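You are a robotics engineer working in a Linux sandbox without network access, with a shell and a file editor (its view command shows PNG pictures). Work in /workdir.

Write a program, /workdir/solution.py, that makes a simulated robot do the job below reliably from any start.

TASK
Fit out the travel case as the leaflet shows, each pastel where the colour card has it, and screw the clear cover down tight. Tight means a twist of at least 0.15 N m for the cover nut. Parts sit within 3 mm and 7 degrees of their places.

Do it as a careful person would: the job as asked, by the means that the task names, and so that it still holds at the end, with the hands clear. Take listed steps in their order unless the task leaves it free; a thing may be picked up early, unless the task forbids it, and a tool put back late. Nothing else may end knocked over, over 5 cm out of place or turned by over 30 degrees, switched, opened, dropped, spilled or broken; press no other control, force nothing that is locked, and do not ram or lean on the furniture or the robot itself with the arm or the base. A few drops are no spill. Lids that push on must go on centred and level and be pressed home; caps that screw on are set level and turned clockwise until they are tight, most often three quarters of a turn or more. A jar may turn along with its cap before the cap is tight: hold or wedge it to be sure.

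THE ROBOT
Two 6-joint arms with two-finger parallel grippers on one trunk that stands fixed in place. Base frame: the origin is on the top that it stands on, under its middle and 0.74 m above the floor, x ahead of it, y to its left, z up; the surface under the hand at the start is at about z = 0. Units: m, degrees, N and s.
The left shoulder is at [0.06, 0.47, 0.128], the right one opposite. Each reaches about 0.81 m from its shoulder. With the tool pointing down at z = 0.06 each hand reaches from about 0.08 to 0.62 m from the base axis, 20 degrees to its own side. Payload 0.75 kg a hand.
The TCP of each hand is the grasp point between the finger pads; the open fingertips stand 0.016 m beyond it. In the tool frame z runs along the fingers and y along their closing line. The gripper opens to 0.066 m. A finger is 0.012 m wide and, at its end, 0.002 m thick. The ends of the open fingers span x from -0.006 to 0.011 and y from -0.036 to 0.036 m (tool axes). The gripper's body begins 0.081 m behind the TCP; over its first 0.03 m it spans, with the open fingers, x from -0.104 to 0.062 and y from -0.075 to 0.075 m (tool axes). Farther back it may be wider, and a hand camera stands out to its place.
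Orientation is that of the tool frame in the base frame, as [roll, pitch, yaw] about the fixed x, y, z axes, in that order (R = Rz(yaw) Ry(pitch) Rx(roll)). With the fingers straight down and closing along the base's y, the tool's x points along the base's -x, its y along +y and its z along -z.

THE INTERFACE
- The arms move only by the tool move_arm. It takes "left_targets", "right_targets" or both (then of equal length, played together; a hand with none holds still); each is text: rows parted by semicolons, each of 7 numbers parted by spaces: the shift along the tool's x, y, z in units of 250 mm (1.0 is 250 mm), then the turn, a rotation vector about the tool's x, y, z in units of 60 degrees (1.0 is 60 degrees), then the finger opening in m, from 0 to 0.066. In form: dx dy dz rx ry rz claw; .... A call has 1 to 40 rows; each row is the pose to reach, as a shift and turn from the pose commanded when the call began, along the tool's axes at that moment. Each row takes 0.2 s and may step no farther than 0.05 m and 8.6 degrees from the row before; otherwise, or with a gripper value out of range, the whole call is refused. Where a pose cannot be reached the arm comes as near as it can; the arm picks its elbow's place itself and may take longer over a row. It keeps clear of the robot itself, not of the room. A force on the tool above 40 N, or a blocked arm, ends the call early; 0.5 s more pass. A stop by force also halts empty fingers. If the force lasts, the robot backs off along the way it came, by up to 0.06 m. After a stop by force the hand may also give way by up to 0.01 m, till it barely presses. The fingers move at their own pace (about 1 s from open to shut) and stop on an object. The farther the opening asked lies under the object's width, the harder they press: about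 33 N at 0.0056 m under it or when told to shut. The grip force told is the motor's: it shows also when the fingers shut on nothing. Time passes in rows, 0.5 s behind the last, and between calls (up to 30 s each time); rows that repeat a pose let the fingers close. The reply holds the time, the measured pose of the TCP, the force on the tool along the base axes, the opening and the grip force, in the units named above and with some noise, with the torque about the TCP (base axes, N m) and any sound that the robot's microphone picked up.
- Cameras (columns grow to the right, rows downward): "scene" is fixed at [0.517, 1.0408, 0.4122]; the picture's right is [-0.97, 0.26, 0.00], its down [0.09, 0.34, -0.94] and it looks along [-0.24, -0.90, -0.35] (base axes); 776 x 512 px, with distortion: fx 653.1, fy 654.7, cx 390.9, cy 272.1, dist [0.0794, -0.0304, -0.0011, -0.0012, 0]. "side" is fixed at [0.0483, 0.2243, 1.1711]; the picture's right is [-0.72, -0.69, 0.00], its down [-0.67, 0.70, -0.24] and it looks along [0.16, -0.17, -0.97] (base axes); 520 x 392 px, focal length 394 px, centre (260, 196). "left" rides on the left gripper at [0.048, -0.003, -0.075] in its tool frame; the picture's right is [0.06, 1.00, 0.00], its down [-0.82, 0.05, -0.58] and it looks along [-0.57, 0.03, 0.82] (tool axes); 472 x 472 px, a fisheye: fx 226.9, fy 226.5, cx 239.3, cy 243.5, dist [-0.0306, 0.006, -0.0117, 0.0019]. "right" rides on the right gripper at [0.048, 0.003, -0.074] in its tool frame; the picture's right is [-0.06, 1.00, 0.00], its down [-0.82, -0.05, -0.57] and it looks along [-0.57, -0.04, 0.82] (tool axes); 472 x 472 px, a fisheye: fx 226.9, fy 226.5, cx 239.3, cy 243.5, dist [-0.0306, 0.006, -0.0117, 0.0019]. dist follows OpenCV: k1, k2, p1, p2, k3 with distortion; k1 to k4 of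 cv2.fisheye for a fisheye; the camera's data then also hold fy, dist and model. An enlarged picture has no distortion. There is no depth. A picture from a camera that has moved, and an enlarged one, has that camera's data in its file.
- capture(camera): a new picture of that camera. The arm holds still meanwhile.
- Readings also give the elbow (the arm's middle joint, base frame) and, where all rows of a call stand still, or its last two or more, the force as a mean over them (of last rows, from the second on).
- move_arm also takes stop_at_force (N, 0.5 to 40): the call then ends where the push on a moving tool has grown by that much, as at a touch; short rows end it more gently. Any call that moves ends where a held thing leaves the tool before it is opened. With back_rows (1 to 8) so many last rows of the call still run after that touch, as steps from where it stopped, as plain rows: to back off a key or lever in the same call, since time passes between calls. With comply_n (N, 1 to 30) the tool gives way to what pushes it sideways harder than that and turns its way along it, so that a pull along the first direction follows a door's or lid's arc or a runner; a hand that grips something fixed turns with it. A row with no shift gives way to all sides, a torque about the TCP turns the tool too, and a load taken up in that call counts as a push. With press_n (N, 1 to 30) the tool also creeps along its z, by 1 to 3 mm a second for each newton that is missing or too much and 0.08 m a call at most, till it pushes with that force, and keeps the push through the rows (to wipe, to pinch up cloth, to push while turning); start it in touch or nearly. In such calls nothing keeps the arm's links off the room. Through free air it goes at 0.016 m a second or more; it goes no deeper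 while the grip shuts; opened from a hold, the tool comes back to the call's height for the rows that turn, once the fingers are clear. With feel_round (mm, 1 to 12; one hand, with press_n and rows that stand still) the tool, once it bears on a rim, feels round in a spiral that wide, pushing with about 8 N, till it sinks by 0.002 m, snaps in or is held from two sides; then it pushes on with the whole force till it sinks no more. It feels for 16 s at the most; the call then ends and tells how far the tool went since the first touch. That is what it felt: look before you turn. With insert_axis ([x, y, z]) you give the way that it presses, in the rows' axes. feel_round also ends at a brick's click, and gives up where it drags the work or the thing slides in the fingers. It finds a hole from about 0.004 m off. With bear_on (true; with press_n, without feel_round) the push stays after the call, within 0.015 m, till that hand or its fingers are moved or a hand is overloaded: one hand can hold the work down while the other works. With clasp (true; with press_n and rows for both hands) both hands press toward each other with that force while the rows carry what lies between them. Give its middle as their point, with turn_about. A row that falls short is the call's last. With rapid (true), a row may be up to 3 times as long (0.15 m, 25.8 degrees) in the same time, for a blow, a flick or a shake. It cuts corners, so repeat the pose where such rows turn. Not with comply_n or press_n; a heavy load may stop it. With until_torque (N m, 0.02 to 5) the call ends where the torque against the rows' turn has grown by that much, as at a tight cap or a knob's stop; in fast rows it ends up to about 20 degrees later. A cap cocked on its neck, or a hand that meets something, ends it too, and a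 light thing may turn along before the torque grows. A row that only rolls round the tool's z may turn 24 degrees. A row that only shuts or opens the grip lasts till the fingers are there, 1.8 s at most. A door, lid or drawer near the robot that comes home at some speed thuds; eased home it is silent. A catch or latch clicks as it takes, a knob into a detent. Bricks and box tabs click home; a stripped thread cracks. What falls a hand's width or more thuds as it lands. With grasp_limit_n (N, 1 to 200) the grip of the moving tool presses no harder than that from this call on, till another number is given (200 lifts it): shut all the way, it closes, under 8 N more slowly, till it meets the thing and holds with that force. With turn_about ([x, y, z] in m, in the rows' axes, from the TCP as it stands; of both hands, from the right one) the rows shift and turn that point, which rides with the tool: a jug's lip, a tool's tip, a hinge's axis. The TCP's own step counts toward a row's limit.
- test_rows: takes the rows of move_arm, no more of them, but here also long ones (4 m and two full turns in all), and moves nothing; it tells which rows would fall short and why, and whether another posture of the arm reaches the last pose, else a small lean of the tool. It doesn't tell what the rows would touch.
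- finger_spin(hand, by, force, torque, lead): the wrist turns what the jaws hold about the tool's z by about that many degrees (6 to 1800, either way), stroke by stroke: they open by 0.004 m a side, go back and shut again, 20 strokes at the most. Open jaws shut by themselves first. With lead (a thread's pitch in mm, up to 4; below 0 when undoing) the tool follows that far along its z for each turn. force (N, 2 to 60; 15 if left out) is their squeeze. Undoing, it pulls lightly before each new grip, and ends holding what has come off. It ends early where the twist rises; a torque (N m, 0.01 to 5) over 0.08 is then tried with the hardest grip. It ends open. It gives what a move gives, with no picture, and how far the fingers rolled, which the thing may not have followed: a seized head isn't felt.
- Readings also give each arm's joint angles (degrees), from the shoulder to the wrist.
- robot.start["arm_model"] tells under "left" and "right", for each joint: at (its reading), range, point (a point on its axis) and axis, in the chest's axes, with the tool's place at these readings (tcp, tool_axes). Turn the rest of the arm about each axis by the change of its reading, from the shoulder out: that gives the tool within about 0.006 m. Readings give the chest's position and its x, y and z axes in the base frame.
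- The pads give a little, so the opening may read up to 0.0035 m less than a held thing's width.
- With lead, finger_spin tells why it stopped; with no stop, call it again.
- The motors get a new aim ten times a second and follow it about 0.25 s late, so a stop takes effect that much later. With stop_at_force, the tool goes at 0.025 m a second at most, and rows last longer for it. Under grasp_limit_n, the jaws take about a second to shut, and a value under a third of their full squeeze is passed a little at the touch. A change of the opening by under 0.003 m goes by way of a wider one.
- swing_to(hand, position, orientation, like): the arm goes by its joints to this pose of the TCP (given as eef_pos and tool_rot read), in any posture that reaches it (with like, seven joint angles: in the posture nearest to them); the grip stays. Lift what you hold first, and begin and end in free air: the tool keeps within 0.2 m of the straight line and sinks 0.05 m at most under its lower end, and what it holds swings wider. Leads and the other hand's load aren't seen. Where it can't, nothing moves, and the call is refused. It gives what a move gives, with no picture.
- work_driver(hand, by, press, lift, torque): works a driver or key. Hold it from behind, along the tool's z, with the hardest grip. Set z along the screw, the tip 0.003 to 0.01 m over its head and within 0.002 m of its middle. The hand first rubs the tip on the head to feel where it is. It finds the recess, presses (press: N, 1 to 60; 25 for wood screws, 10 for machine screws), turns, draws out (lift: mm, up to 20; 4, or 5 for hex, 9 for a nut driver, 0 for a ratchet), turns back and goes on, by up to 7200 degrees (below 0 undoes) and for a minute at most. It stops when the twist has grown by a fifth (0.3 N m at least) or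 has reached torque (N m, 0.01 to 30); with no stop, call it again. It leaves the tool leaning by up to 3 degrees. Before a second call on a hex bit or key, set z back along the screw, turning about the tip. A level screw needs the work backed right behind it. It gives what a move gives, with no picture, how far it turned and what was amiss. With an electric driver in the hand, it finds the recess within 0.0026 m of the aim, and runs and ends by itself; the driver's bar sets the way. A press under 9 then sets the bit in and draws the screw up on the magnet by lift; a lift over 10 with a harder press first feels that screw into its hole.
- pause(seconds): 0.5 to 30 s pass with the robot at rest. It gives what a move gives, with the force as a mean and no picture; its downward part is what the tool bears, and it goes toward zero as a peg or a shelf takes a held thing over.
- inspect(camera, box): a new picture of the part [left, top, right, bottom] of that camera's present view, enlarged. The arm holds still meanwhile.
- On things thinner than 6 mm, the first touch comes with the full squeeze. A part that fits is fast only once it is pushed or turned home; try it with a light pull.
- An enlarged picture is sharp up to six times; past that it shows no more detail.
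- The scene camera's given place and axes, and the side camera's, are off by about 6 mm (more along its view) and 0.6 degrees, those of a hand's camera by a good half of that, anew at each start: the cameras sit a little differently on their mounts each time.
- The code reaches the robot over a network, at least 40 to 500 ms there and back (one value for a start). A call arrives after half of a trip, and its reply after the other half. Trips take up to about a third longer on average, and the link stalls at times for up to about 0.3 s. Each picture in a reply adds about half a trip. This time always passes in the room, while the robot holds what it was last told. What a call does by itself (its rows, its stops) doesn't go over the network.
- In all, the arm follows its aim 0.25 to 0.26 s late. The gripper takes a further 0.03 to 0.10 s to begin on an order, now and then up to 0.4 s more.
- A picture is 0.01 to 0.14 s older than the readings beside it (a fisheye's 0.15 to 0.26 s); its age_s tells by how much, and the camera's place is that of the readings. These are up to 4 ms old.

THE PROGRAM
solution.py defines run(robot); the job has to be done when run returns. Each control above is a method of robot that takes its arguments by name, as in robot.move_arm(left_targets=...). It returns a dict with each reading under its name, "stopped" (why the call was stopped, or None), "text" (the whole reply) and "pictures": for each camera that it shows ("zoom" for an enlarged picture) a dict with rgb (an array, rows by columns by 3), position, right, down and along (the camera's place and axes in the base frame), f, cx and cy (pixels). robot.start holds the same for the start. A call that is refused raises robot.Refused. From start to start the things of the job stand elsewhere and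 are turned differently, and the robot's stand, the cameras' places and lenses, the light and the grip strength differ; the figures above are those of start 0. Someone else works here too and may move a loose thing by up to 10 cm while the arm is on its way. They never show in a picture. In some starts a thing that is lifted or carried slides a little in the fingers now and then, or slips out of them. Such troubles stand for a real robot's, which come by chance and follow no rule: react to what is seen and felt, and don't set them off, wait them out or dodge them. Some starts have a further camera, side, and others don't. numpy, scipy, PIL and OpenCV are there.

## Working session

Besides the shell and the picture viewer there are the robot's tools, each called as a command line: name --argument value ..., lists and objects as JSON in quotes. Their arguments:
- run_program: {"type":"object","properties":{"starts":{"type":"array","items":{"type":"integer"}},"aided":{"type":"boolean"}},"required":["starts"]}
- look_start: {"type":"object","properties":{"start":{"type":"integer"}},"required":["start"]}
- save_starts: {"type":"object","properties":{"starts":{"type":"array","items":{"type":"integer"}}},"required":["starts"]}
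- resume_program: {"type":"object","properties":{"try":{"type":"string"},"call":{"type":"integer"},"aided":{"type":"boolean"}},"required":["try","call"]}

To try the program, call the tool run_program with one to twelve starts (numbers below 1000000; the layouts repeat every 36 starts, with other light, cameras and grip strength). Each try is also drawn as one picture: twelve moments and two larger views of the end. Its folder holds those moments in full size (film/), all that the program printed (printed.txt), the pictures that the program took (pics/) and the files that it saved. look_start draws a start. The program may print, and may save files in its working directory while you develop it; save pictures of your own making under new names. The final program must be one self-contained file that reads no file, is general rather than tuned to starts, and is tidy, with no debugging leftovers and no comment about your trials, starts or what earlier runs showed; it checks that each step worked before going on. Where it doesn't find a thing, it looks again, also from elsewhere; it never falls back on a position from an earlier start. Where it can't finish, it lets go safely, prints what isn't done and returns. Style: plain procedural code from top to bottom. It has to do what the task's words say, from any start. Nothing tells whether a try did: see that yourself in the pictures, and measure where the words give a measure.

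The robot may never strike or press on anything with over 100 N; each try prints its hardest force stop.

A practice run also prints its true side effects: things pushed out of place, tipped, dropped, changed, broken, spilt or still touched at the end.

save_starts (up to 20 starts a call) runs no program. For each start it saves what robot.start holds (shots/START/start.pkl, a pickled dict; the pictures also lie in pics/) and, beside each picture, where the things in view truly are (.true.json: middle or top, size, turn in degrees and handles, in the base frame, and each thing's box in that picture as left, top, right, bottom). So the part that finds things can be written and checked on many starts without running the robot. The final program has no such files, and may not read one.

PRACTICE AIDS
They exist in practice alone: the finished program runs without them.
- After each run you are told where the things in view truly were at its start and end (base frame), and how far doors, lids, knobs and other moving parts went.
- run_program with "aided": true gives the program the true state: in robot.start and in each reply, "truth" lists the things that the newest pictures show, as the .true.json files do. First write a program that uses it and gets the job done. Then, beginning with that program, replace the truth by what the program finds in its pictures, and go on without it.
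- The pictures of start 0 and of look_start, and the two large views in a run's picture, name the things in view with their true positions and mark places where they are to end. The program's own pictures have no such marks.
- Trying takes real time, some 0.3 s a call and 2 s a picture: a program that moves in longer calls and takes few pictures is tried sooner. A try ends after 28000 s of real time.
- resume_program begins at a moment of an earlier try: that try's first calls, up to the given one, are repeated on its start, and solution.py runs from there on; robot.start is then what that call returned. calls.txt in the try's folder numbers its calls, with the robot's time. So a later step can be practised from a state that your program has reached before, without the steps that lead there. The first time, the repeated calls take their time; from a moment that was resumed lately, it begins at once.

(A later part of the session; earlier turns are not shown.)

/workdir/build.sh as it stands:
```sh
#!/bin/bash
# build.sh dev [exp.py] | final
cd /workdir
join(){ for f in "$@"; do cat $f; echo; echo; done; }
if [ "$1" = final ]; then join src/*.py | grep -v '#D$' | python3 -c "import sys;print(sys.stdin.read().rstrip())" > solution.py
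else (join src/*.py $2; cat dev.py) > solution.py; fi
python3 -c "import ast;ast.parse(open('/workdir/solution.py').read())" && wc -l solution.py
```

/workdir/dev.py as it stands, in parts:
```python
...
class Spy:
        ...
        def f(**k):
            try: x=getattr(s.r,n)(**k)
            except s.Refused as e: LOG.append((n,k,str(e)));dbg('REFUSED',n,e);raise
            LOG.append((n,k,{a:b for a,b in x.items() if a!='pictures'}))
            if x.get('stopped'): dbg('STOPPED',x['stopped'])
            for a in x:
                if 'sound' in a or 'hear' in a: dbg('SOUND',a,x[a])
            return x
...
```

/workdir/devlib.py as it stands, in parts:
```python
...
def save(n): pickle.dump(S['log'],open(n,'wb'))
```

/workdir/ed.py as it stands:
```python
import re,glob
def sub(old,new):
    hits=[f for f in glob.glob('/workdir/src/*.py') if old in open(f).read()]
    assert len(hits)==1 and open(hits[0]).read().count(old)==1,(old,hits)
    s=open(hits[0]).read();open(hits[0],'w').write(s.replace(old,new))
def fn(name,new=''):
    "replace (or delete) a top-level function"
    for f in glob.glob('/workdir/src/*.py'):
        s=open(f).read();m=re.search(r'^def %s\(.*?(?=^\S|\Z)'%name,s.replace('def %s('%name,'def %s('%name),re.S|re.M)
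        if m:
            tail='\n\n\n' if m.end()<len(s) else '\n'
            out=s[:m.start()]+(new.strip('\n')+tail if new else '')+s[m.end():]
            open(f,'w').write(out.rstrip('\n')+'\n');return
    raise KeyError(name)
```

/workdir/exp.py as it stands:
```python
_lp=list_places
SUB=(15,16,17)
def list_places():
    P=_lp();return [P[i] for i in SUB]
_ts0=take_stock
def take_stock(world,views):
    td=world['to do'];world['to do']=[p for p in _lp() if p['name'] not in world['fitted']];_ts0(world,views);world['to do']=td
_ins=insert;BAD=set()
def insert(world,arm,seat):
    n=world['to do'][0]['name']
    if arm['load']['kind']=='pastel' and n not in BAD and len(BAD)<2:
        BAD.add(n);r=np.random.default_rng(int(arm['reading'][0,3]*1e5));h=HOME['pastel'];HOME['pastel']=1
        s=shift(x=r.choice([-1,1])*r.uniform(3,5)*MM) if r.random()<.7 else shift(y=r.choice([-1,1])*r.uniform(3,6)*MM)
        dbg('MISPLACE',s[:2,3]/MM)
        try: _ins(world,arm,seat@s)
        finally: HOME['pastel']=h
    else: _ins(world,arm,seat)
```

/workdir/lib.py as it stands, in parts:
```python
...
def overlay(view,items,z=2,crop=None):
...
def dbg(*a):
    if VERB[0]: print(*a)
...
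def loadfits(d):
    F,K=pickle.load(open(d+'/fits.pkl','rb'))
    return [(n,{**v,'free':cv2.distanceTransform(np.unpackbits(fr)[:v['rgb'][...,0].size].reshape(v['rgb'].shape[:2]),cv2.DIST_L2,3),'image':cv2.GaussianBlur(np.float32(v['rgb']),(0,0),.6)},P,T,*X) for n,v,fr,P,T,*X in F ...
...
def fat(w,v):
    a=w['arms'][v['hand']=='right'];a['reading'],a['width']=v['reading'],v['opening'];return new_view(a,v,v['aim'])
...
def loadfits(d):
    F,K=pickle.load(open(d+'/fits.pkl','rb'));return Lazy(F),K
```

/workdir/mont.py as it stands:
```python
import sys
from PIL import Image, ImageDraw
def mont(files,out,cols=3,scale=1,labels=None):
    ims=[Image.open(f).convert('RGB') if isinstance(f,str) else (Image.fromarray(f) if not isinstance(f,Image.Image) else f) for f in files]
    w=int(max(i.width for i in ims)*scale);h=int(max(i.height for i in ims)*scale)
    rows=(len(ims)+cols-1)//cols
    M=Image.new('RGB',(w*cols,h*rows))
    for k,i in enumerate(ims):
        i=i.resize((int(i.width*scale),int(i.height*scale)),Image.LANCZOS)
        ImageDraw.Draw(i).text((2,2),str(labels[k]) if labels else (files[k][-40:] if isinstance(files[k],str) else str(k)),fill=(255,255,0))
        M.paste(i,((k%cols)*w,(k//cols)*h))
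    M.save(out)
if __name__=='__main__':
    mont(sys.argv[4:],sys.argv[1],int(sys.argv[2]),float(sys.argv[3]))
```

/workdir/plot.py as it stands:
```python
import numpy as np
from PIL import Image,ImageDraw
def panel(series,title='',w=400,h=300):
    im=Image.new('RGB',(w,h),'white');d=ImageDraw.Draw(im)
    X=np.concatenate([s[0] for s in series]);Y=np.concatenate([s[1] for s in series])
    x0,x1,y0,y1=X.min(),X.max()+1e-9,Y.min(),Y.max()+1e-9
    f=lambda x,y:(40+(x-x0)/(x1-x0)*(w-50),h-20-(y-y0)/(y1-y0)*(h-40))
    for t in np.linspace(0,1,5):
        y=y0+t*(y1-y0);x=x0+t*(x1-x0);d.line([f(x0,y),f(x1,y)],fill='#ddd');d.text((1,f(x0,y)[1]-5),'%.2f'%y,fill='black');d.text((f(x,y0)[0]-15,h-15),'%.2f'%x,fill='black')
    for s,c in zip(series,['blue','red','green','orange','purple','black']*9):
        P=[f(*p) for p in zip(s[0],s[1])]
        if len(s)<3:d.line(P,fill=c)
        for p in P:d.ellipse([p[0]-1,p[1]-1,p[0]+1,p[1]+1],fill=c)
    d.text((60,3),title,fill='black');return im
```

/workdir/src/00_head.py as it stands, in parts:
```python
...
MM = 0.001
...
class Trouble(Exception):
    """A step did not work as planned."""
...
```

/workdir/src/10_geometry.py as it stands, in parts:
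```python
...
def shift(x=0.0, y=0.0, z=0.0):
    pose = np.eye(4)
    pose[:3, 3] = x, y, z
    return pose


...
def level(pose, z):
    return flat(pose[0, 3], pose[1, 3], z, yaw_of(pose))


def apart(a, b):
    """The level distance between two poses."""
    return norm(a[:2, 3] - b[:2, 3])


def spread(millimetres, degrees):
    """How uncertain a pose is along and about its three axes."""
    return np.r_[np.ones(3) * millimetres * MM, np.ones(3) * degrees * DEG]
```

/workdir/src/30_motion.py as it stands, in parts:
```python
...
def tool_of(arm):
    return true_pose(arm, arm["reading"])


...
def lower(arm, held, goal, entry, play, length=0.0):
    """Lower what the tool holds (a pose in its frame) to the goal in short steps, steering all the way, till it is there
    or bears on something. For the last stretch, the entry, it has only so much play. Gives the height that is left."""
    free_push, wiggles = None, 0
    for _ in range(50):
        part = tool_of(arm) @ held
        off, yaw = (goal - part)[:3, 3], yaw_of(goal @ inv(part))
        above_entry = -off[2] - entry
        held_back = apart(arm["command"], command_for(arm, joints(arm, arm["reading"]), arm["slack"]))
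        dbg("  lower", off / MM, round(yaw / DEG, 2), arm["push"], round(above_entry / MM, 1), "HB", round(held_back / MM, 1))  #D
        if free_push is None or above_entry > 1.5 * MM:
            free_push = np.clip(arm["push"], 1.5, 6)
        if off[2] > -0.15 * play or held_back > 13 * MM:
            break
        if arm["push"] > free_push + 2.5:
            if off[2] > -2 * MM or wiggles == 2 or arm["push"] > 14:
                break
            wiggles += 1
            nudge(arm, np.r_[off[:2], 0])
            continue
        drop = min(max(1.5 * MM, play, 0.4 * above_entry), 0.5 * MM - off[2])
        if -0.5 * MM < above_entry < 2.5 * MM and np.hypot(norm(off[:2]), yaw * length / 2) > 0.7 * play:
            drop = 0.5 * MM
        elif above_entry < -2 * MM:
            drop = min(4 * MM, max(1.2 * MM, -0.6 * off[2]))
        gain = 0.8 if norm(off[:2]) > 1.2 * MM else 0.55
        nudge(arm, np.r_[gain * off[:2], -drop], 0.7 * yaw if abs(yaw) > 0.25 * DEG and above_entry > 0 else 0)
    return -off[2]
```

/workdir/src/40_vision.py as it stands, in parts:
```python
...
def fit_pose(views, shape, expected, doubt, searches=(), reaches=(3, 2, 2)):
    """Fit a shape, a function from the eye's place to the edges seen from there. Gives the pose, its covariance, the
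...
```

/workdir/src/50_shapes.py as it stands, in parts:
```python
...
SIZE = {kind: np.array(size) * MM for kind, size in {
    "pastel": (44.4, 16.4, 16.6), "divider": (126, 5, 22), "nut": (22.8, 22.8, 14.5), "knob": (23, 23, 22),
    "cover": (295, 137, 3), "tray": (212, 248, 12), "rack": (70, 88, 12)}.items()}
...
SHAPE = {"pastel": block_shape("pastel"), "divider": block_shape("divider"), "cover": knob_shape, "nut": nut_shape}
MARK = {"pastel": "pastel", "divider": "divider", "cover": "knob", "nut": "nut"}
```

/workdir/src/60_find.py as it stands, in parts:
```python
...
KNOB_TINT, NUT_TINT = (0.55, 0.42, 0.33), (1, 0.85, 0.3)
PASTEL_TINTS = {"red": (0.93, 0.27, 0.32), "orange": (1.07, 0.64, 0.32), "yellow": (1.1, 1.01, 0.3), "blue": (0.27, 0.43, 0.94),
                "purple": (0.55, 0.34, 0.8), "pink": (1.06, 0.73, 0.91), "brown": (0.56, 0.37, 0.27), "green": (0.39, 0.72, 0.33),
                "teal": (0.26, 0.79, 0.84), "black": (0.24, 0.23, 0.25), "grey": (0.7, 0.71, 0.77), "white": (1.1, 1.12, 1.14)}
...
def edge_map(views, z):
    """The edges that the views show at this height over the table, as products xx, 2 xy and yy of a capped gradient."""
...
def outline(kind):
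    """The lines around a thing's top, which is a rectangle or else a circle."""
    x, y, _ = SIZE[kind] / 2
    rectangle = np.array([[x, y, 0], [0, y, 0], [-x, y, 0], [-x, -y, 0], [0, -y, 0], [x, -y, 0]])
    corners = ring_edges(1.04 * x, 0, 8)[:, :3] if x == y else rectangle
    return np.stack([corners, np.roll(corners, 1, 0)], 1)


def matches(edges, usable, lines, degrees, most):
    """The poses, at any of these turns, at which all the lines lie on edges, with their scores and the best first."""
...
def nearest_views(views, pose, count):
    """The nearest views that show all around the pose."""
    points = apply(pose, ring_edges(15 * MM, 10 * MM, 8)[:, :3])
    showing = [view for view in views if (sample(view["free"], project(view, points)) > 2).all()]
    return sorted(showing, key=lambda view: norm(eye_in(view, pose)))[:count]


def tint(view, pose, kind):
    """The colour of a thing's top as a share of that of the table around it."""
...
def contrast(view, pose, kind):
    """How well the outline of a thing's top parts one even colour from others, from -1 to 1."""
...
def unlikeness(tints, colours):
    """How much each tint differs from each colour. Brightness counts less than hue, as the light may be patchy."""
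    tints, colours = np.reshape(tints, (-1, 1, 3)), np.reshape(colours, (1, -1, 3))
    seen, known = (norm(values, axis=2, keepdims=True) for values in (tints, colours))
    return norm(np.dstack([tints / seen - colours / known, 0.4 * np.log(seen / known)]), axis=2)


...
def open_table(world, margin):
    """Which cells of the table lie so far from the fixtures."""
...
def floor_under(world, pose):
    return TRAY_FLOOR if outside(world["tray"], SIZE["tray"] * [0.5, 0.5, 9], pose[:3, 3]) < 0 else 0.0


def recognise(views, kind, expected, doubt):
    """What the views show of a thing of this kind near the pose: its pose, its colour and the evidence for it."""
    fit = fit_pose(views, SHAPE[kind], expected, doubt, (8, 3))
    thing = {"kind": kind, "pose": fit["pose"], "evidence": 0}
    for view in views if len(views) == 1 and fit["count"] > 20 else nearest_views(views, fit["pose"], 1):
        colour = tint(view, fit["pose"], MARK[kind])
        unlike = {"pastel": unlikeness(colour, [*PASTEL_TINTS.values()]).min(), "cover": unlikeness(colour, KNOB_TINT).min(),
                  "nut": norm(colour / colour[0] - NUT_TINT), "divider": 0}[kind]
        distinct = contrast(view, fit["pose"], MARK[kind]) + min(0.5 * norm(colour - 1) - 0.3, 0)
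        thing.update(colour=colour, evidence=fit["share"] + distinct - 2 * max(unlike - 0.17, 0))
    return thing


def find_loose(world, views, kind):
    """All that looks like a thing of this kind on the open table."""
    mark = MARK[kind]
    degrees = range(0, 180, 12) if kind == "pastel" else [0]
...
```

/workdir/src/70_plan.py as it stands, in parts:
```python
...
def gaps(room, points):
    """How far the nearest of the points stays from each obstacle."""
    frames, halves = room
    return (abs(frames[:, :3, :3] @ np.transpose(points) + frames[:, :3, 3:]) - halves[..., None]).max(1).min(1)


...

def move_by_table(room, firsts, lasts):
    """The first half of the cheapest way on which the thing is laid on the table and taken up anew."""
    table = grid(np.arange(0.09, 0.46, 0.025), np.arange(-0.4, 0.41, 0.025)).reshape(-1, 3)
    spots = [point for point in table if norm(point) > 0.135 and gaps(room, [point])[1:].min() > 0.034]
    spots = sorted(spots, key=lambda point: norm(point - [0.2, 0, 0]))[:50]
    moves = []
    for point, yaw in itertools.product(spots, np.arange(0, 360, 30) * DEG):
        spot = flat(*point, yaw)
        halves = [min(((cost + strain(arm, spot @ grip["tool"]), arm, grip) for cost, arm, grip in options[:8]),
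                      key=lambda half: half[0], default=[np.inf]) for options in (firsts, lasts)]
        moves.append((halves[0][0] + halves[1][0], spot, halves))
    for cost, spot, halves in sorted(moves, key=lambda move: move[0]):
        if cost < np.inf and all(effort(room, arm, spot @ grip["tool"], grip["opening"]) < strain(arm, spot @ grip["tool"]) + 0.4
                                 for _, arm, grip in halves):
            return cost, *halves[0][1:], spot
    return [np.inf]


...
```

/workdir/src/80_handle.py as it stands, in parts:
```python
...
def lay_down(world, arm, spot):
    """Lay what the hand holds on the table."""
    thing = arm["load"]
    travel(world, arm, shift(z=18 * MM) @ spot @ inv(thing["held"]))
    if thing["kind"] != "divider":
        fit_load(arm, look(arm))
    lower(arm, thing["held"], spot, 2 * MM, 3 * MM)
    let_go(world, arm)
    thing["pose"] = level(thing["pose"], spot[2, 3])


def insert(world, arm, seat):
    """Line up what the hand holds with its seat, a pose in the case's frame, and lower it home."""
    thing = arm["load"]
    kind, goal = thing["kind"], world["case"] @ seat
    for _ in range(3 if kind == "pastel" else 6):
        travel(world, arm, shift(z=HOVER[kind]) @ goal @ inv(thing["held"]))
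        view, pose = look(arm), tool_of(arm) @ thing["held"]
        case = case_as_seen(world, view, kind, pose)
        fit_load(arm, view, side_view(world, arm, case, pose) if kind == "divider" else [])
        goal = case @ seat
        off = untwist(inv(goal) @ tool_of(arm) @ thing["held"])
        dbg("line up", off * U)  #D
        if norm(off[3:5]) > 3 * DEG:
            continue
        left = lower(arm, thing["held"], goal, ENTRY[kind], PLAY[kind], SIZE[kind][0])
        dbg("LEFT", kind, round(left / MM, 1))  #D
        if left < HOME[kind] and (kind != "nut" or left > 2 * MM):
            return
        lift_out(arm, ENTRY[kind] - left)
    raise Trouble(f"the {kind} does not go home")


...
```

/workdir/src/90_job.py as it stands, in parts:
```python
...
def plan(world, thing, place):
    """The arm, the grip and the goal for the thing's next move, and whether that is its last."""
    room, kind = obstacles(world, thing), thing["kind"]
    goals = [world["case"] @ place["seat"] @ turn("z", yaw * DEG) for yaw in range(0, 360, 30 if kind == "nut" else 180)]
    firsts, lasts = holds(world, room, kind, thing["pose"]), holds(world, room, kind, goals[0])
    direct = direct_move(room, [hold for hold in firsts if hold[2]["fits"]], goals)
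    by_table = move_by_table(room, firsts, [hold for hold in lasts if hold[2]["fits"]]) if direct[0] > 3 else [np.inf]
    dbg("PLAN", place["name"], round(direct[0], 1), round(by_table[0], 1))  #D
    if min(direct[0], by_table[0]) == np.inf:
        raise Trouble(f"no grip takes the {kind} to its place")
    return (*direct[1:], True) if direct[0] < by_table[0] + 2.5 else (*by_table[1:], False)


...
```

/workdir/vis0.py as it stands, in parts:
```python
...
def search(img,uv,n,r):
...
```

View /workdir/o.png

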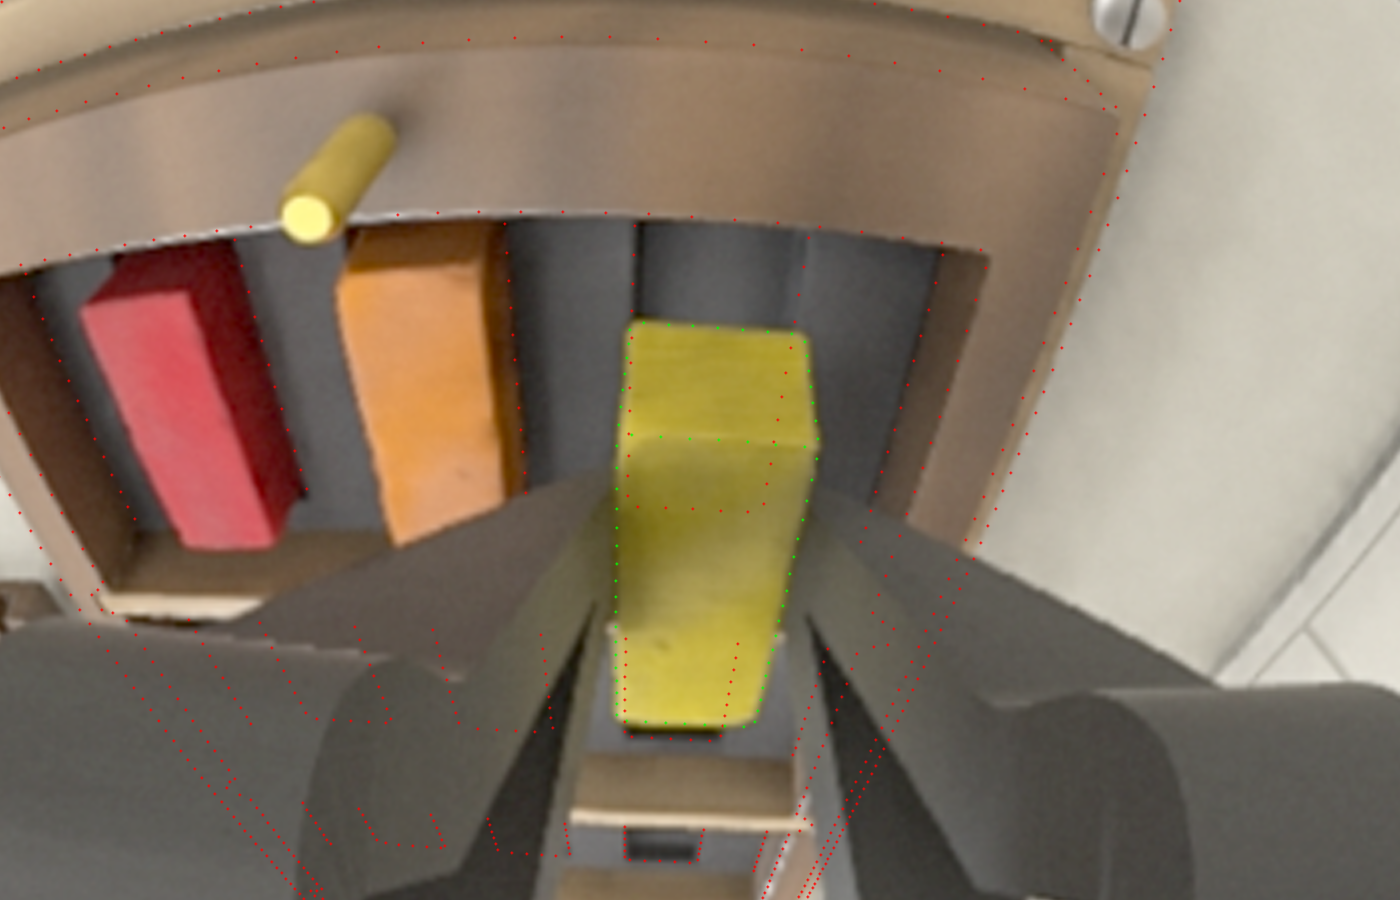

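```bash
cd /workdir && cat > t47.py <<'E'
from lib import *
import re
A=[];C=[]
for d in sorted(glob.glob('runs/0[34][089]_start*')):
    if d[5:8] not in ('038','039','040'): continue
    F,K=pickle.load(open(d+'/fits.pkl','rb'));held=None
    for l in open(d+'/dbg.txt'):
        num=lambda: np.array(re.search(r'\[([^\[\]]*)\][^\[]*$',l).group(1).split(),float)
        if 'held pastel' in l: held=F[int(l.split()[1][4:])];offs=[]
        elif ' lower ' in l and held: offs.append(num())
        elif 'LEFT pastel' in l:
            tool=held[1]['tool'];f=-tool[:3,0]*[1,1,0];f/=norm(f);s=np.cross([0,0,1],f);lean=np.degrees(np.arcsin(tool[:3,2]@f));last=offs[-1]
            k=[o for o in offs if o[2]>-7.2][:1] or [last]
            C.append([lean,-k[0]@f,-k[0]@s,float(l.split()[-1])])
        elif 'seated pastel' in l: seat=F[int(l.split()[1][4:])]
        elif 'SEAT pastel' in l:
            e=(seat[4]-seat[5])[:3,3]/MM+last
            if abs(num()[2])<1.5: A.append([lean,e@f,e@s,e[2],held[1].get('hand')=='left',f[1]])
A=np.array(A);C=np.array(C)
for lean in range(-30,41,10):
    a=A[abs(A[:,0]-lean)<5];c=C[abs(C[:,0]-lean)<5]
    if len(a): print(lean,len(a),np.median(a[:,1:4],0),a[:,1:4].std(0),'fail',(c[:,3]>4).sum(),len(c))
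for h in (0,1):
  for s in (-1,1):
    a=A[(A[:,4]==h)&(A[:,5]*s>0)]
    if len(a): print(h,s,len(a),np.median(a[:,1:4],0),a[:,1:4].std(0))
print(C[C[:,3]>4])
E
python t47.py
```

```text
-30 1 [-0.04 -0.74  0.51] [0. 0. 0.] fail 0 2
-20 1 [-0.2  -0.15 -2.19] [0. 0. 0.] fail 3 4
-10 4 [ 0.01 -0.04 -0.09] [0.48 0.38 0.7 ] fail 0 4
0 206 [ 0.33  0.03 -0.14] [0.37 0.35 0.64] fail 0 208
10 76 [-0.21 -0.02  0.22] [0.81 0.44 0.71] fail 0 79
20 84 [-0.05  0.07  0.15] [0.62 0.42 0.61] fail 3 87
30 53 [-0.4  -0.08  0.24] [0.4  0.4  0.92] fail 1 54
0 -1 231 [ 0.28  0.01 -0.12] [0.6  0.35 0.68]
0 1 194 [-0.14  0.03  0.24] [0.56 0.43 0.7 ]
[[-19.89  -0.26  -1.48   5.6 ]
 [-21.66  -0.39  -1.27   9.7 ]
 [-21.48  -0.26   0.7    8.3 ]
 [ 29.74  -0.19  -0.04   4.3 ]
 [ 19.78  -0.1   -0.01   6.4 ]
 [ 19.88   0.2    0.39   6.1 ]
 [ 19.98  -0.47   0.33   5.8 ]]
```

```bash
cd /workdir && cat t38.py | head -40; cat dev.py; cat src/55_calibration.py | head -50
```

```text
from lib import *
import lib,gc,json
TT=list(PASTEL_TINTS.values())
def truth(s):
    for k in (s,s%36,s%36+36):
        f=glob.glob(f'shots/{k}/pics/*.true.json')
        if f:
            out={}
            for x in f:
                tr=json.load(open(x));out.update({t['name'].split()[0]:t['centre'] for t in (tr if isinstance(tr,list) else tr.get('things',tr)) if 'centre' in t})
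            return out
    return {}
card=[]
def dbg(*a):
    if a[0]=='CARD': card.append(a[1].max())
lib.dbg=dbg
ds=sorted(glob.glob('runs/02[459]_*')+glob.glob('runs/03[34]_*'))[int(sys.argv[1])::2]
for d in ds:
    try: F,K=loadfits(d);w,V=K['stock'][0]
    except Exception as e: continue
    del F,K;gc.collect();DBG.clear()
    V=[fat(w,v) for v in V];w.update({'vacant':[],'to do':list_places(),'fitted':{},'loose':[]})
    w['colours']=read_card(V,w['boards'][0][0]);take_stock(w,V);tr=truth(int(d.split('start')[1]))
    P=share_out(w,w['loose']);e=[norm(t['pose'][:2,3]-tr[N[p['field']]][:2]) for t,p in P if N[p['field']] in tr]
    e+=[norm(t['pose'][:2,3]-tr['clear'][:2]) for t in w['loose'] if t['kind']=='cover' and 'clear' in tr]
    print(d[5:],w['colours']==TT,round(card[-1],2),len(P),len(e),round(max(e,default=0)*1e3),'ev',round(float(min(t['evidence'] for t,p in P)),2),'unl',round(max(unlikeness(t['colour'],TT[p['field']])[0,0] for t,p in P),2),[round(float(t['evidence']),1) for t in w['loose'] if t['kind'] in('nut','cover')],flush=True)


import pickle, time, traceback
LOG=[];TXT=[];FITS=[];KEEP={}
np.set_printoptions(precision=2,suppress=True,linewidth=200)
U=np.array([1e3]*3+[180/np.pi]*3)
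def dbg(*a): TXT.append('%d '%(len(LOG)-1)+' '.join(str(x) for x in a))
def dbg_fit(name,views,shape,fit,expected):
    dbg('fit#%d'%len(FITS),name,fit['count'],round(fit['share'],2),untwist(inv(expected)@fit['pose'])*U)
    v=views[-1]
    FITS.append((name,{k:x for k,x in v.items() if k in('rgb','f','fy','cx','cy','dist','model','camera','tool')},np.packbits(v['free']>0),apply(fit['pose'],shape(eye_in(v,fit['pose']))[:,:3]).astype(np.float32),fit['pose'],expected))
class Spy:
    def __init__(s,r): s.r=r;s.start=r.start;s.Refused=r.Refused;LOG.append(('start',{},r.start))
    def __getattr__(s,n):
        def f(**k):
            try: x=getattr(s.r,n)(**k)
            except s.Refused as e: LOG.append((n,k,str(e)));dbg('REFUSED',n,e);raise
            LOG.append((n,k,{a:b for a,b in x.items() if a!='pictures'}))
            if x.get('stopped'): dbg('STOPPED',x['stopped'])
            for a in x:
                if 'sound' in a or 'hear' in a: dbg('SOUND',a,x[a])
            return x
        return f
_run=run
_ts=take_stock
def slim(v): return {**{k:x for k,x in v.items() if k not in('image','free','field','arm')},'hand':v['arm']['name']}
def take_stock(world,views):
    import copy
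    KEEP.setdefault('stock',[]).append((copy.deepcopy({**world,'arms':[{**a,'robot':None} for a in world['arms']]}),[slim(v) for v in views]));_ts(world,views)
def run(robot):
    t=time.time()
    try: _run(Spy(robot))
    except Exception: dbg(traceback.format_exc());raise
    finally:
        dbg('real time',round(time.time()-t),'cpu',round(time.process_time()))
        pickle.dump(LOG,open('log.pkl','wb'));pickle.dump((FITS,KEEP),open('fits.pkl','wb'));open('dbg.txt','w').write('\n'.join(TXT)+'\n')
# ---------------------------------------------------------------- views and calibration

def posed(view):
    """The view with its camera placed by the arm's present calibration, and with the fingers masked."""
    arm = view["arm"]
    tool = true_pose(arm, view["reading"])
    view = {**view, "tool": tool, "camera": tool @ camera_mount(arm) @ view["aim"], "free": view["field"]}
    return masked(view, [apply(tool, body) for body in finger_bodies(view["opening"])])


def new_view(arm, picture, aim=np.eye(4)):
    rgb = np.ascontiguousarray(picture["rgb"])
    rows, columns = np.indices(rgb.shape[:2])
    field = np.pad(np.ones_like(rows)[1:-1, 1:-1], 1) > 0
    if picture.get("model") == "fisheye":
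        field &= (np.hypot(columns - picture["cx"], rows - picture["cy"]) < 1.04 * picture["f"]) & (rows < 0.87 * len(rgb))
    return posed({**picture, "rgb": rgb, "image": cv2.GaussianBlur(np.float32(rgb), (0, 0), 0.6), "field": field,
                  "arm": arm, "reading": arm["reading"], "opening": arm["width"], "aim": aim})


def look(arm):
    return new_view(arm, arm["robot"].capture(camera=arm["name"])["pictures"][arm["name"]])


def look_closely(view, point, radius):
    """An enlarged view of what lies within the radius of a point, while the arm still stands as for the view."""
    arm, size = view["arm"], len(view["rgb"])
    half = int(np.clip(view["f"] * radius / norm(point - view["camera"][:3, 3]), 30, 150))
    x, y = (int(value) for value in np.clip(project(view, point), half, size - 1 - half))
    picture = arm["robot"].inspect(camera=arm["name"], box=[x - half, y - half, x + half, y + half])["pictures"]["zoom"]
    wide, narrow = (Rotation.from_matrix(np.c_[shot["right"], shot["down"], shot["along"]]) for shot in (view, picture))
    return new_view(arm, picture, twist([0, 0, 0, *(wide.inv() * narrow).as_rotvec()]))


def from_above(view, xs, ys, z):
    """The picture laid out on a level grid (rows along x, columns along y), and where it shows the grid."""
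    points = np.stack(np.broadcast_arrays(xs[:, None], ys[None], z), -1)
    pixels = project(view, points)
    return sample(view["image"], pixels), sample(view["free"], pixels) > 2


def calibrate_mount(arm, views):
    """Find where the camera sits on the hand, from the outline of the open fingers."""
    view = {**views[0], "image": np.mean([view["image"] for view in views], 0), "camera": arm["mount"], "free": views[0]["field"]}
    fit = fit_pose([masked(view, [])], lambda eye: finger_edges(view["opening"]), np.eye(4), spread(4, 0.4), (30, 8))
    arm["mount"] = inv(fit["pose"]) @ arm["mount"]


def rough_case(view):
    """How well, and at which pose, the view shows something as dark and as large as the case."""
```

```bash
cd /workdir && cat > t48.py <<'E'
from lib import *
from PIL import Image
F,K=loadfits('runs/040_start3026')
w,V=K['stock'][1];V=[fat(w,v) for v in V]
for extra in ([],[F[57][1]],[F[58][1]]):
    for kind in ('pastel','nut'):
        print(len(extra),[(t['kind'],(t['pose'][:2,3]/MM).round(),round(float(t['evidence']),2)) for t in find_loose(w,V+extra,kind) if norm(t['pose'][:2,3]-[.15,0])<.05])
ims=[overlay(v,[],4,([.15,0,.01],300)) for v in nearest_views(V,shift(.15,0,0),2)+[F[57][1],F[58][1]]]
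Image.fromarray(np.hstack(ims)).save('o.png')
E
python t48.py
```

```text
0 [('pastel', array([135.,  -2.]), 1.2)]
0 []
1 [('pastel', array([135.,  -5.]), 0.61)]
1 [('nut', array([134.,  11.]), 0.6), ('nut', array([143., -20.]), 0.67)]
1 []
1 [('nut', array([142., -23.]), 0.62)]
```

View /workdir/o.png

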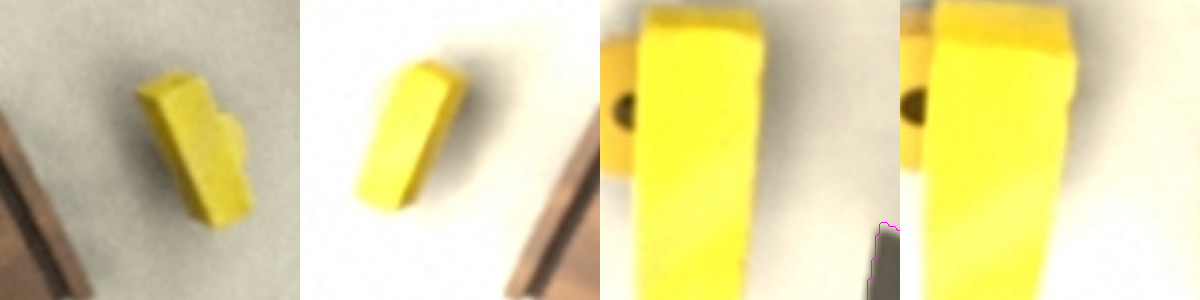

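```bash
cd /workdir && grep -H "STOCK missing \['" runs/03[89]_*/dbg.txt runs/040_*/dbg.txt | grep -v 1008 | cut -c6-130; grep -m1 STOCK runs/040_start3026/dbg.txt runs/039_start3026/dbg.txt; cat > t48.py <<'E'
from lib import *
from PIL import Image
F,K=loadfits('runs/040_start3026')
w,V=K['stock'][0];V=[fat(w,v) for v in V]
for score,pose in matches(edge_map(V, SIZE['nut'][2] + MM), open_table(w, 6 * MM), outline('nut'), [0], 20)[:12]:
    t=recognise(nearest_views(V, pose, 2), 'nut', level(pose, floor_under(w, pose)), spread([3, 3, 1], [0.1, 0.1, 8])) if nearest_views(V,pose,1) else {}
    print(round(score,2),(pose[:2,3]/MM).round(),round(float(t.get('evidence',0)),2),t.get('colour'))
ims=[overlay(v,[],4,([.14,-.02,.01],300)) for v in nearest_views(V,shift(.14,-.02,0),4)]
Image.fromarray(np.hstack(ims)).save('o.png')
E
python t48.py
```

```text
038_start82/dbg.txt:47 STOCK missing ['pastel'] [('nut', 1.53), ('nut', 1.32), ('pastel', 0.81)] 18
038_start82/dbg.txt:274 STOCK missing ['pastel'] [('nut', 1.55), ('nut', 1.41), ('pastel', 1.07)] 17
039_start3026/dbg.txt:47 STOCK missing ['nut'] [('pastel', 1.51), ('pastel', 1.37), ('nut', 1.55)] 18
039_start3026/dbg.txt:301 STOCK missing ['nut'] [('pastel', 1.44), ('nut', 1.67), ('pastel', 1.34)] 15
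039_start3026/dbg.txt:583 STOCK missing ['nut'] [('pastel', 1.5), ('cover', 1.77), ('nut', 1.57)] 10
040_start3026/dbg.txt:47 STOCK missing ['nut'] [('pastel', 1.45), ('pastel', 1.38), ('nut', 1.55)] 20
040_start3026/dbg.txt:298 STOCK missing ['nut'] [('pastel', 1.36), ('nut', 1.6), ('pastel', 1.2)] 17
040_start3026/dbg.txt:344 STOCK missing ['nut'] [('pastel', 1.39), ('nut', 1.62), ('pastel', 1.23)] 16
040_start3026/dbg.txt:388 STOCK missing ['nut'] [('pastel', 1.4), ('nut', 1.66), ('pastel', 1.1)] 18
runs/040_start3026/dbg.txt:47 STOCK missing ['nut'] [('pastel', 1.45), ('pastel', 1.38), ('nut', 1.55)] 20
runs/039_start3026/dbg.txt:47 STOCK missing ['nut'] [('pastel', 1.51), ('pastel', 1.37), ('nut', 1.55)] 18
0.9 [328. 387.] 0.96 [0.62 0.47 0.37]
0.85 [514. -37.] 1.24 [0.81 0.67 0.26]
0.77 [130.   5.] 0.15 [1.   1.   0.87]
0.65 [ 500. -305.] 0.72 [1.13 1.04 0.33]
0.61 [ 266. -203.] -3.48 [0.4  0.8  0.83]
0.57 [ 476. -319.] 0.8 [1.1  1.02 0.39]
0.57 [ 304. -387.] 0.54 [1.08 0.7  0.38]
0.56 [ 224. -499.] 0.55 [0.56 0.38 0.28]
0.56 [ 314. -365.] 0.54 [1.1  0.68 0.33]
0.56 [ 206. -481.] 0.49 [0.58 0.37 0.27]
0.55 [ 280. -235.] -6.44 [0.3  0.92 1.02]
0.53 [ 480. -235.] -0.82 [0.21 0.21 0.24]
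```

View /workdir/o.png

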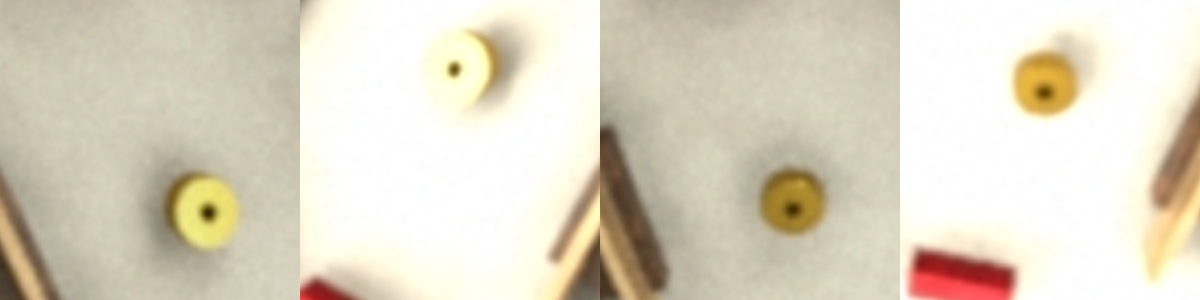

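```bash
cd /workdir && cat > t49.py <<'E'
from lib import *
import gc
TT=list(PASTEL_TINTS.values())
def judge(view,kind,pose):
    colour = tint(view, pose, MARK[kind])
    unlike = {"pastel": unlikeness(colour, TT).min(), "cover": unlikeness(colour, KNOB_TINT).min(),"nut": norm(colour / colour[0] - NUT_TINT)}[kind]
    distinct = contrast(view, pose, MARK[kind]) + min(0.5 * norm(colour - 1) - 0.3, 0)
    return distinct - 2 * max(unlike - 0.17, 0),colour
out={}
ds=sorted(glob.glob('runs/029_*')+glob.glob('runs/03[3489]_*')+glob.glob('runs/040_*'))[int(sys.argv[1])::2]
for d in ds:
    try: F,K=loadfits(d);w,V=K['stock'][0]
    except Exception as e: continue
    T=[]
    for l in open(d+'/dbg.txt'):
        p=l.split()
        if len(p)>4 and p[1].startswith('fit#') and p[2] in('pastel','nut','cover') and p[3]=='0' and float(p[4])>1: T.append((p[2],F.F[int(p[1][4:])][4]))
    del F,K;gc.collect();DBG.clear()
    V=[fat(w,v) for v in V];C=[]
    for kind in ('cover','nut','pastel'):
        mark=MARK[kind]
        for score, pose in matches(edge_map(V, SIZE[mark][2] + MM), open_table(w, 6 * MM), outline(mark), range(0,180,12) if kind=='pastel' else [0], 20):
            if score>.5 and nearest_views(V,pose,1):
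                fit=fit_pose(nearest_views(V,pose,2),SHAPE[kind],level(pose, floor_under(w, pose)), spread([3, 3, 1], [0.1, 0.1, 8]),(8,3))
                C.append((kind,score,fit['share'],fit['pose'],[judge(v,kind,fit['pose']) for v in nearest_views(V,fit['pose'],4)]))
    out[d]=C,T
pickle.dump(out,open('cands%s.pkl'%sys.argv[1],'wb'))
E
(python t49.py 0 & python t49.py 1; wait) 2>&1 | tail -5; ls -la cands*.pkl
```

```text
-rw-r--r-- 1 agent agent 745265 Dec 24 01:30 cands0.pkl
-rw-r--r-- 1 agent agent 733895 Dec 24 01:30 cands1.pkl
```

```bash
cd /workdir && cat > t50.py <<'E'
from lib import *
D={**pickle.load(open('cands0.pkl','rb')),**pickle.load(open('cands1.pkl','rb'))};print(len(D))
for name,f in (('1',lambda j:j[0]),('max2',lambda j:max(j[:2])),('max3',lambda j:max(j[:3])),('max4',lambda j:max(j[:4])),('med3',lambda j:np.median(j[:3]))):
    for kind in ('pastel','nut','cover'):
        tr,fa=[],[]
        for d,(C,T) in D.items():
            for k,score,share,pose,J in C:
                if k!=kind or not J: continue
                ev=share+f([j[0] for j in J])+2*(score-.7)
                if any(kk==k and apart(pose,p)<.005 for kk,p in T): tr.append(ev)
                elif all(apart(pose,p)>.028 for kk,p in T): fa.append(ev)
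        fa=np.array(fa)
        print(name,kind,len(tr),np.sort(tr)[:6],np.percentile(tr,[5,50]),'false',len(fa),[(int((fa>t).sum())) for t in (.5,.7,.9,1.2)])
E
python t50.py
```

```text
66
1 pastel 278 [0.95 0.95 1.04 1.13 1.15 1.19] [1.38 1.9 ] false 973 [591, 537, 513, 505]
1 nut 46 [0.27 0.29 0.86 0.95 1.   1.29] [0.88 1.95] false 836 [169, 130, 127, 116]
1 cover 22 [1.72 1.78 1.86 1.86 1.93 1.93] [1.78 2.12] false 485 [129, 114, 101, 80]
max2 pastel 278 [0.95 0.95 1.04 1.15 1.22 1.23] [1.41 1.93] false 973 [626, 547, 514, 507]
max2 nut 46 [1.24 1.25 1.55 1.55 1.68 1.72] [1.55 2.  ] false 836 [178, 131, 128, 118]
max2 cover 22 [1.72 1.92 1.93 1.93 1.93 1.94] [1.92 2.12] false 485 [133, 115, 106, 84]
max3 pastel 278 [0.95 0.95 1.1  1.15 1.23 1.24] [1.44 1.93] false 973 [639, 550, 514, 508]
max3 nut 46 [1.24 1.25 1.55 1.55 1.68 1.73] [1.55 2.01] false 836 [183, 131, 129, 119]
max3 cover 22 [1.72 1.92 1.93 1.93 1.93 1.94] [1.92 2.12] false 485 [134, 116, 106, 84]
max4 pastel 278 [0.95 0.95 1.1  1.15 1.23 1.24] [1.44 1.93] false 973 [648, 550, 514, 508]
max4 nut 46 [1.28 1.35 1.55 1.55 1.68 1.73] [1.55 2.01] false 836 [185, 131, 129, 119]
max4 cover 22 [1.72 1.92 1.93 1.93 1.93 1.94] [1.92 2.12] false 485 [135, 116, 106, 84]
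med3 pastel 278 [0.87 0.92 1.04 1.11 1.13 1.19] [1.35 1.86] false 973 [570, 523, 511, 504]
med3 nut 46 [0.86 1.17 1.18 1.24 1.48 1.5 ] [1.2  1.87] false 836 [163, 130, 124, 96]
med3 cover 22 [1.51 1.67 1.78 1.81 1.82 1.82] [1.68 1.92] false 485 [121, 108, 92, 61]
```

```bash
cd /workdir && cat > e41.py <<'E'
from ed import *
fn('recognise','''
def recognise(views, kind, expected, doubt):
    """What the views show of a thing of this kind near the pose: its pose, its colour and the evidence for it.
    As its top may glint, the view that shows it best counts."""
    fit = fit_pose(views, SHAPE[kind], expected, doubt, (8, 3))
    thing = {"kind": kind, "pose": fit["pose"], "evidence": -1}
    for view in views if len(views) == 1 and fit["count"] > 20 else nearest_views(views, fit["pose"], 2):
        colour = tint(view, fit["pose"], MARK[kind])
        unlike = {"pastel": unlikeness(colour, [*PASTEL_TINTS.values()]).min(), "cover": unlikeness(colour, KNOB_TINT).min(),
                  "nut": norm(colour / colour[0] - NUT_TINT), "divider": 0}[kind]
        distinct = contrast(view, fit["pose"], MARK[kind]) + min(0.5 * norm(colour - 1) - 0.3, 0)
        evidence = fit["share"] + distinct - 2 * max(unlike - 0.17, 0)
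        if evidence > thing["evidence"]:
            thing.update(colour=colour, evidence=evidence)
    return thing
''')
sub('''    """Lay what the hand holds on the table."""''','''    """Lay what the hand holds on a free spot of the table, or back where it was."""''')
sub('''    lower(arm, thing["held"], spot, 2 * MM, 3 * MM)
''','''    if lower(arm, thing["held"], spot, 2 * MM, 3 * MM) > 7 * MM and spot is not thing["pose"]:
        arm["setbacks"].append(tool_of(arm))
        raise Trouble("something lies in the way")
''')
sub('def move_by_table(room, firsts, lasts):','def move_by_table(world, room, firsts, lasts):')
sub('''    spots = [point for point in table if norm(point) > 0.135 and gaps(room, [point])[1:].min() > 0.034]
''','''    spots = [point for point in table if norm(point) > 0.135 and gaps(room, [point])[1:].min() > 0.034
             and all(apart(shift(*point), pose) > 0.05 for arm in world["arms"] for pose in arm["setbacks"])]
''')
sub('move_by_table(room, firsts, [','move_by_table(world, room, firsts, [')
sub('held_back > 13 * MM','held_back > 11 * MM')
sub('''    for _ in range(3 if kind == "pastel" else 6):
''','''    for along in (0, MM, -MM) if kind == "pastel" else [0] * 6:
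''')
sub('''        goal = case @ seat
''','''        goal = case @ seat @ shift(along)
''')
E
python e41.py && grep -n "SOUND" runs/040_*/dbg.txt | cut -c6-140 | head -20; awk '$1>=70 && $1<=86' runs/040_start1008/dbg.txt | grep -v "follow\|travel" | cut -c1-110;  awk '$1>=160 && $1<=176' runs/039_start8078/dbg.txt | grep -v "follow\|travel" | cut -c1-110
```

```text
70   lower [  0.15  -0.03 -23.23] -0.13 1.82 0.2 HB 0.8
71   lower [  0.07   0.33 -21.83] -0.12 2.78 -1.2 HB 0.9
72   lower [ -0.03   0.3  -21.33] 0.18 3.82 -1.7 HB 1.1
73   lower [ -0.56   0.06 -20.25] 0.19 4.3 -2.8 HB 1.5
74   lower [  0.32   0.07 -16.35] 0.12 5.1 -6.7 HB 1.0
75   lower [  0.77  -0.76 -13.2 ] 0.13 -0.44 -9.8 HB 0.4
76   lower [  0.21   0.15 -10.26] 0.15 1.61 -12.7 HB 0.4
77   lower [ 0.    0.12 -7.08] 0.27 1.86 -15.9 HB 0.4
78   lower [-0.02  0.26 -5.09] 0.19 5.27 -17.9 HB 0.5
79   lower [-0.01  0.3  -4.89] 0.19 4.01 -18.1 HB 0.7
80   lower [-0.1   0.41 -3.8 ] 0.2 7.46 -19.2 HB 1.0
80 LEFT divider 3.8
86 fit#19 case 824 0.88 [ 0.61 -0.41 -0.01 -0.21 -0.03 -0.1 ]
86 fit#20 case 1220 0.84 [ 0.3  -0.06  0.24 -0.23  0.14 -0.18]
86 fit#21 seated divider[0.99, 0.93] 203 0.99 [-1.04  0.41  4.87 -0.06  3.51 -0.13]
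86 fit#22 seated divider[0.99, 0.93] 203 0.99 [-1.04  0.41  4.87 -0.06  3.51 -0.13]
86 SEAT divider 0.99 [-1.04  0.41  4.87 -0.06  3.51 -0.13]
86 TROUBLE not seated
86 PLAN divider 1 0.6 inf
160   lower [ -0.18   0.06 -22.51] 0.73 0.42 -0.5
161   lower [ -0.28   0.22 -22.41] 0.73 0.76 -0.6
162   lower [ -0.58  -0.14 -20.77] 0.72 3.81 -2.2
163   lower [ -0.19   0.12 -18.27] 0.61 4.81 -4.7
164   lower [ -0.25   0.11 -18.15] 0.6 2.25 -4.8
165   lower [  1.23  -0.09 -12.75] 0.68 1.2 -10.3
166   lower [ 0.76 -0.29 -9.83] 0.66 3.09 -13.2
167   lower [ 0.55 -0.04 -7.32] 0.66 10.27 -15.7
168   lower [ 0.56 -0.08 -6.96] 0.66 3.36 -16.0
169   lower [ 0.4   0.41 -6.44] 0.66 10.83 -16.6
169 LEFT divider 6.4
176 fit#39 case 656 0.94 [ 0.47 -0.38  0.45  0.11 -0.21  0.04]
176 fit#40 case 495 0.89 [ 0.27 -0.3   0.52  0.06  0.01 -0.14]
176 fit#41 seated divider[0.61, 0.98] 207 0.98 [-0.99  0.21  7.07  0.24  5.22 -0.11]
176 fit#42 seated divider[0.61, 0.98] 207 0.98 [-0.99  0.21  7.07  0.24  5.22 -0.11]
176 SEAT divider 0.98 [-0.99  0.21  7.07  0.24  5.22 -0.11]
176 TROUBLE not seated
176 PLAN divider 3 0.8 inf
```

```bash
cd /workdir && ./build.sh dev
```

```text
1631 solution.py
```

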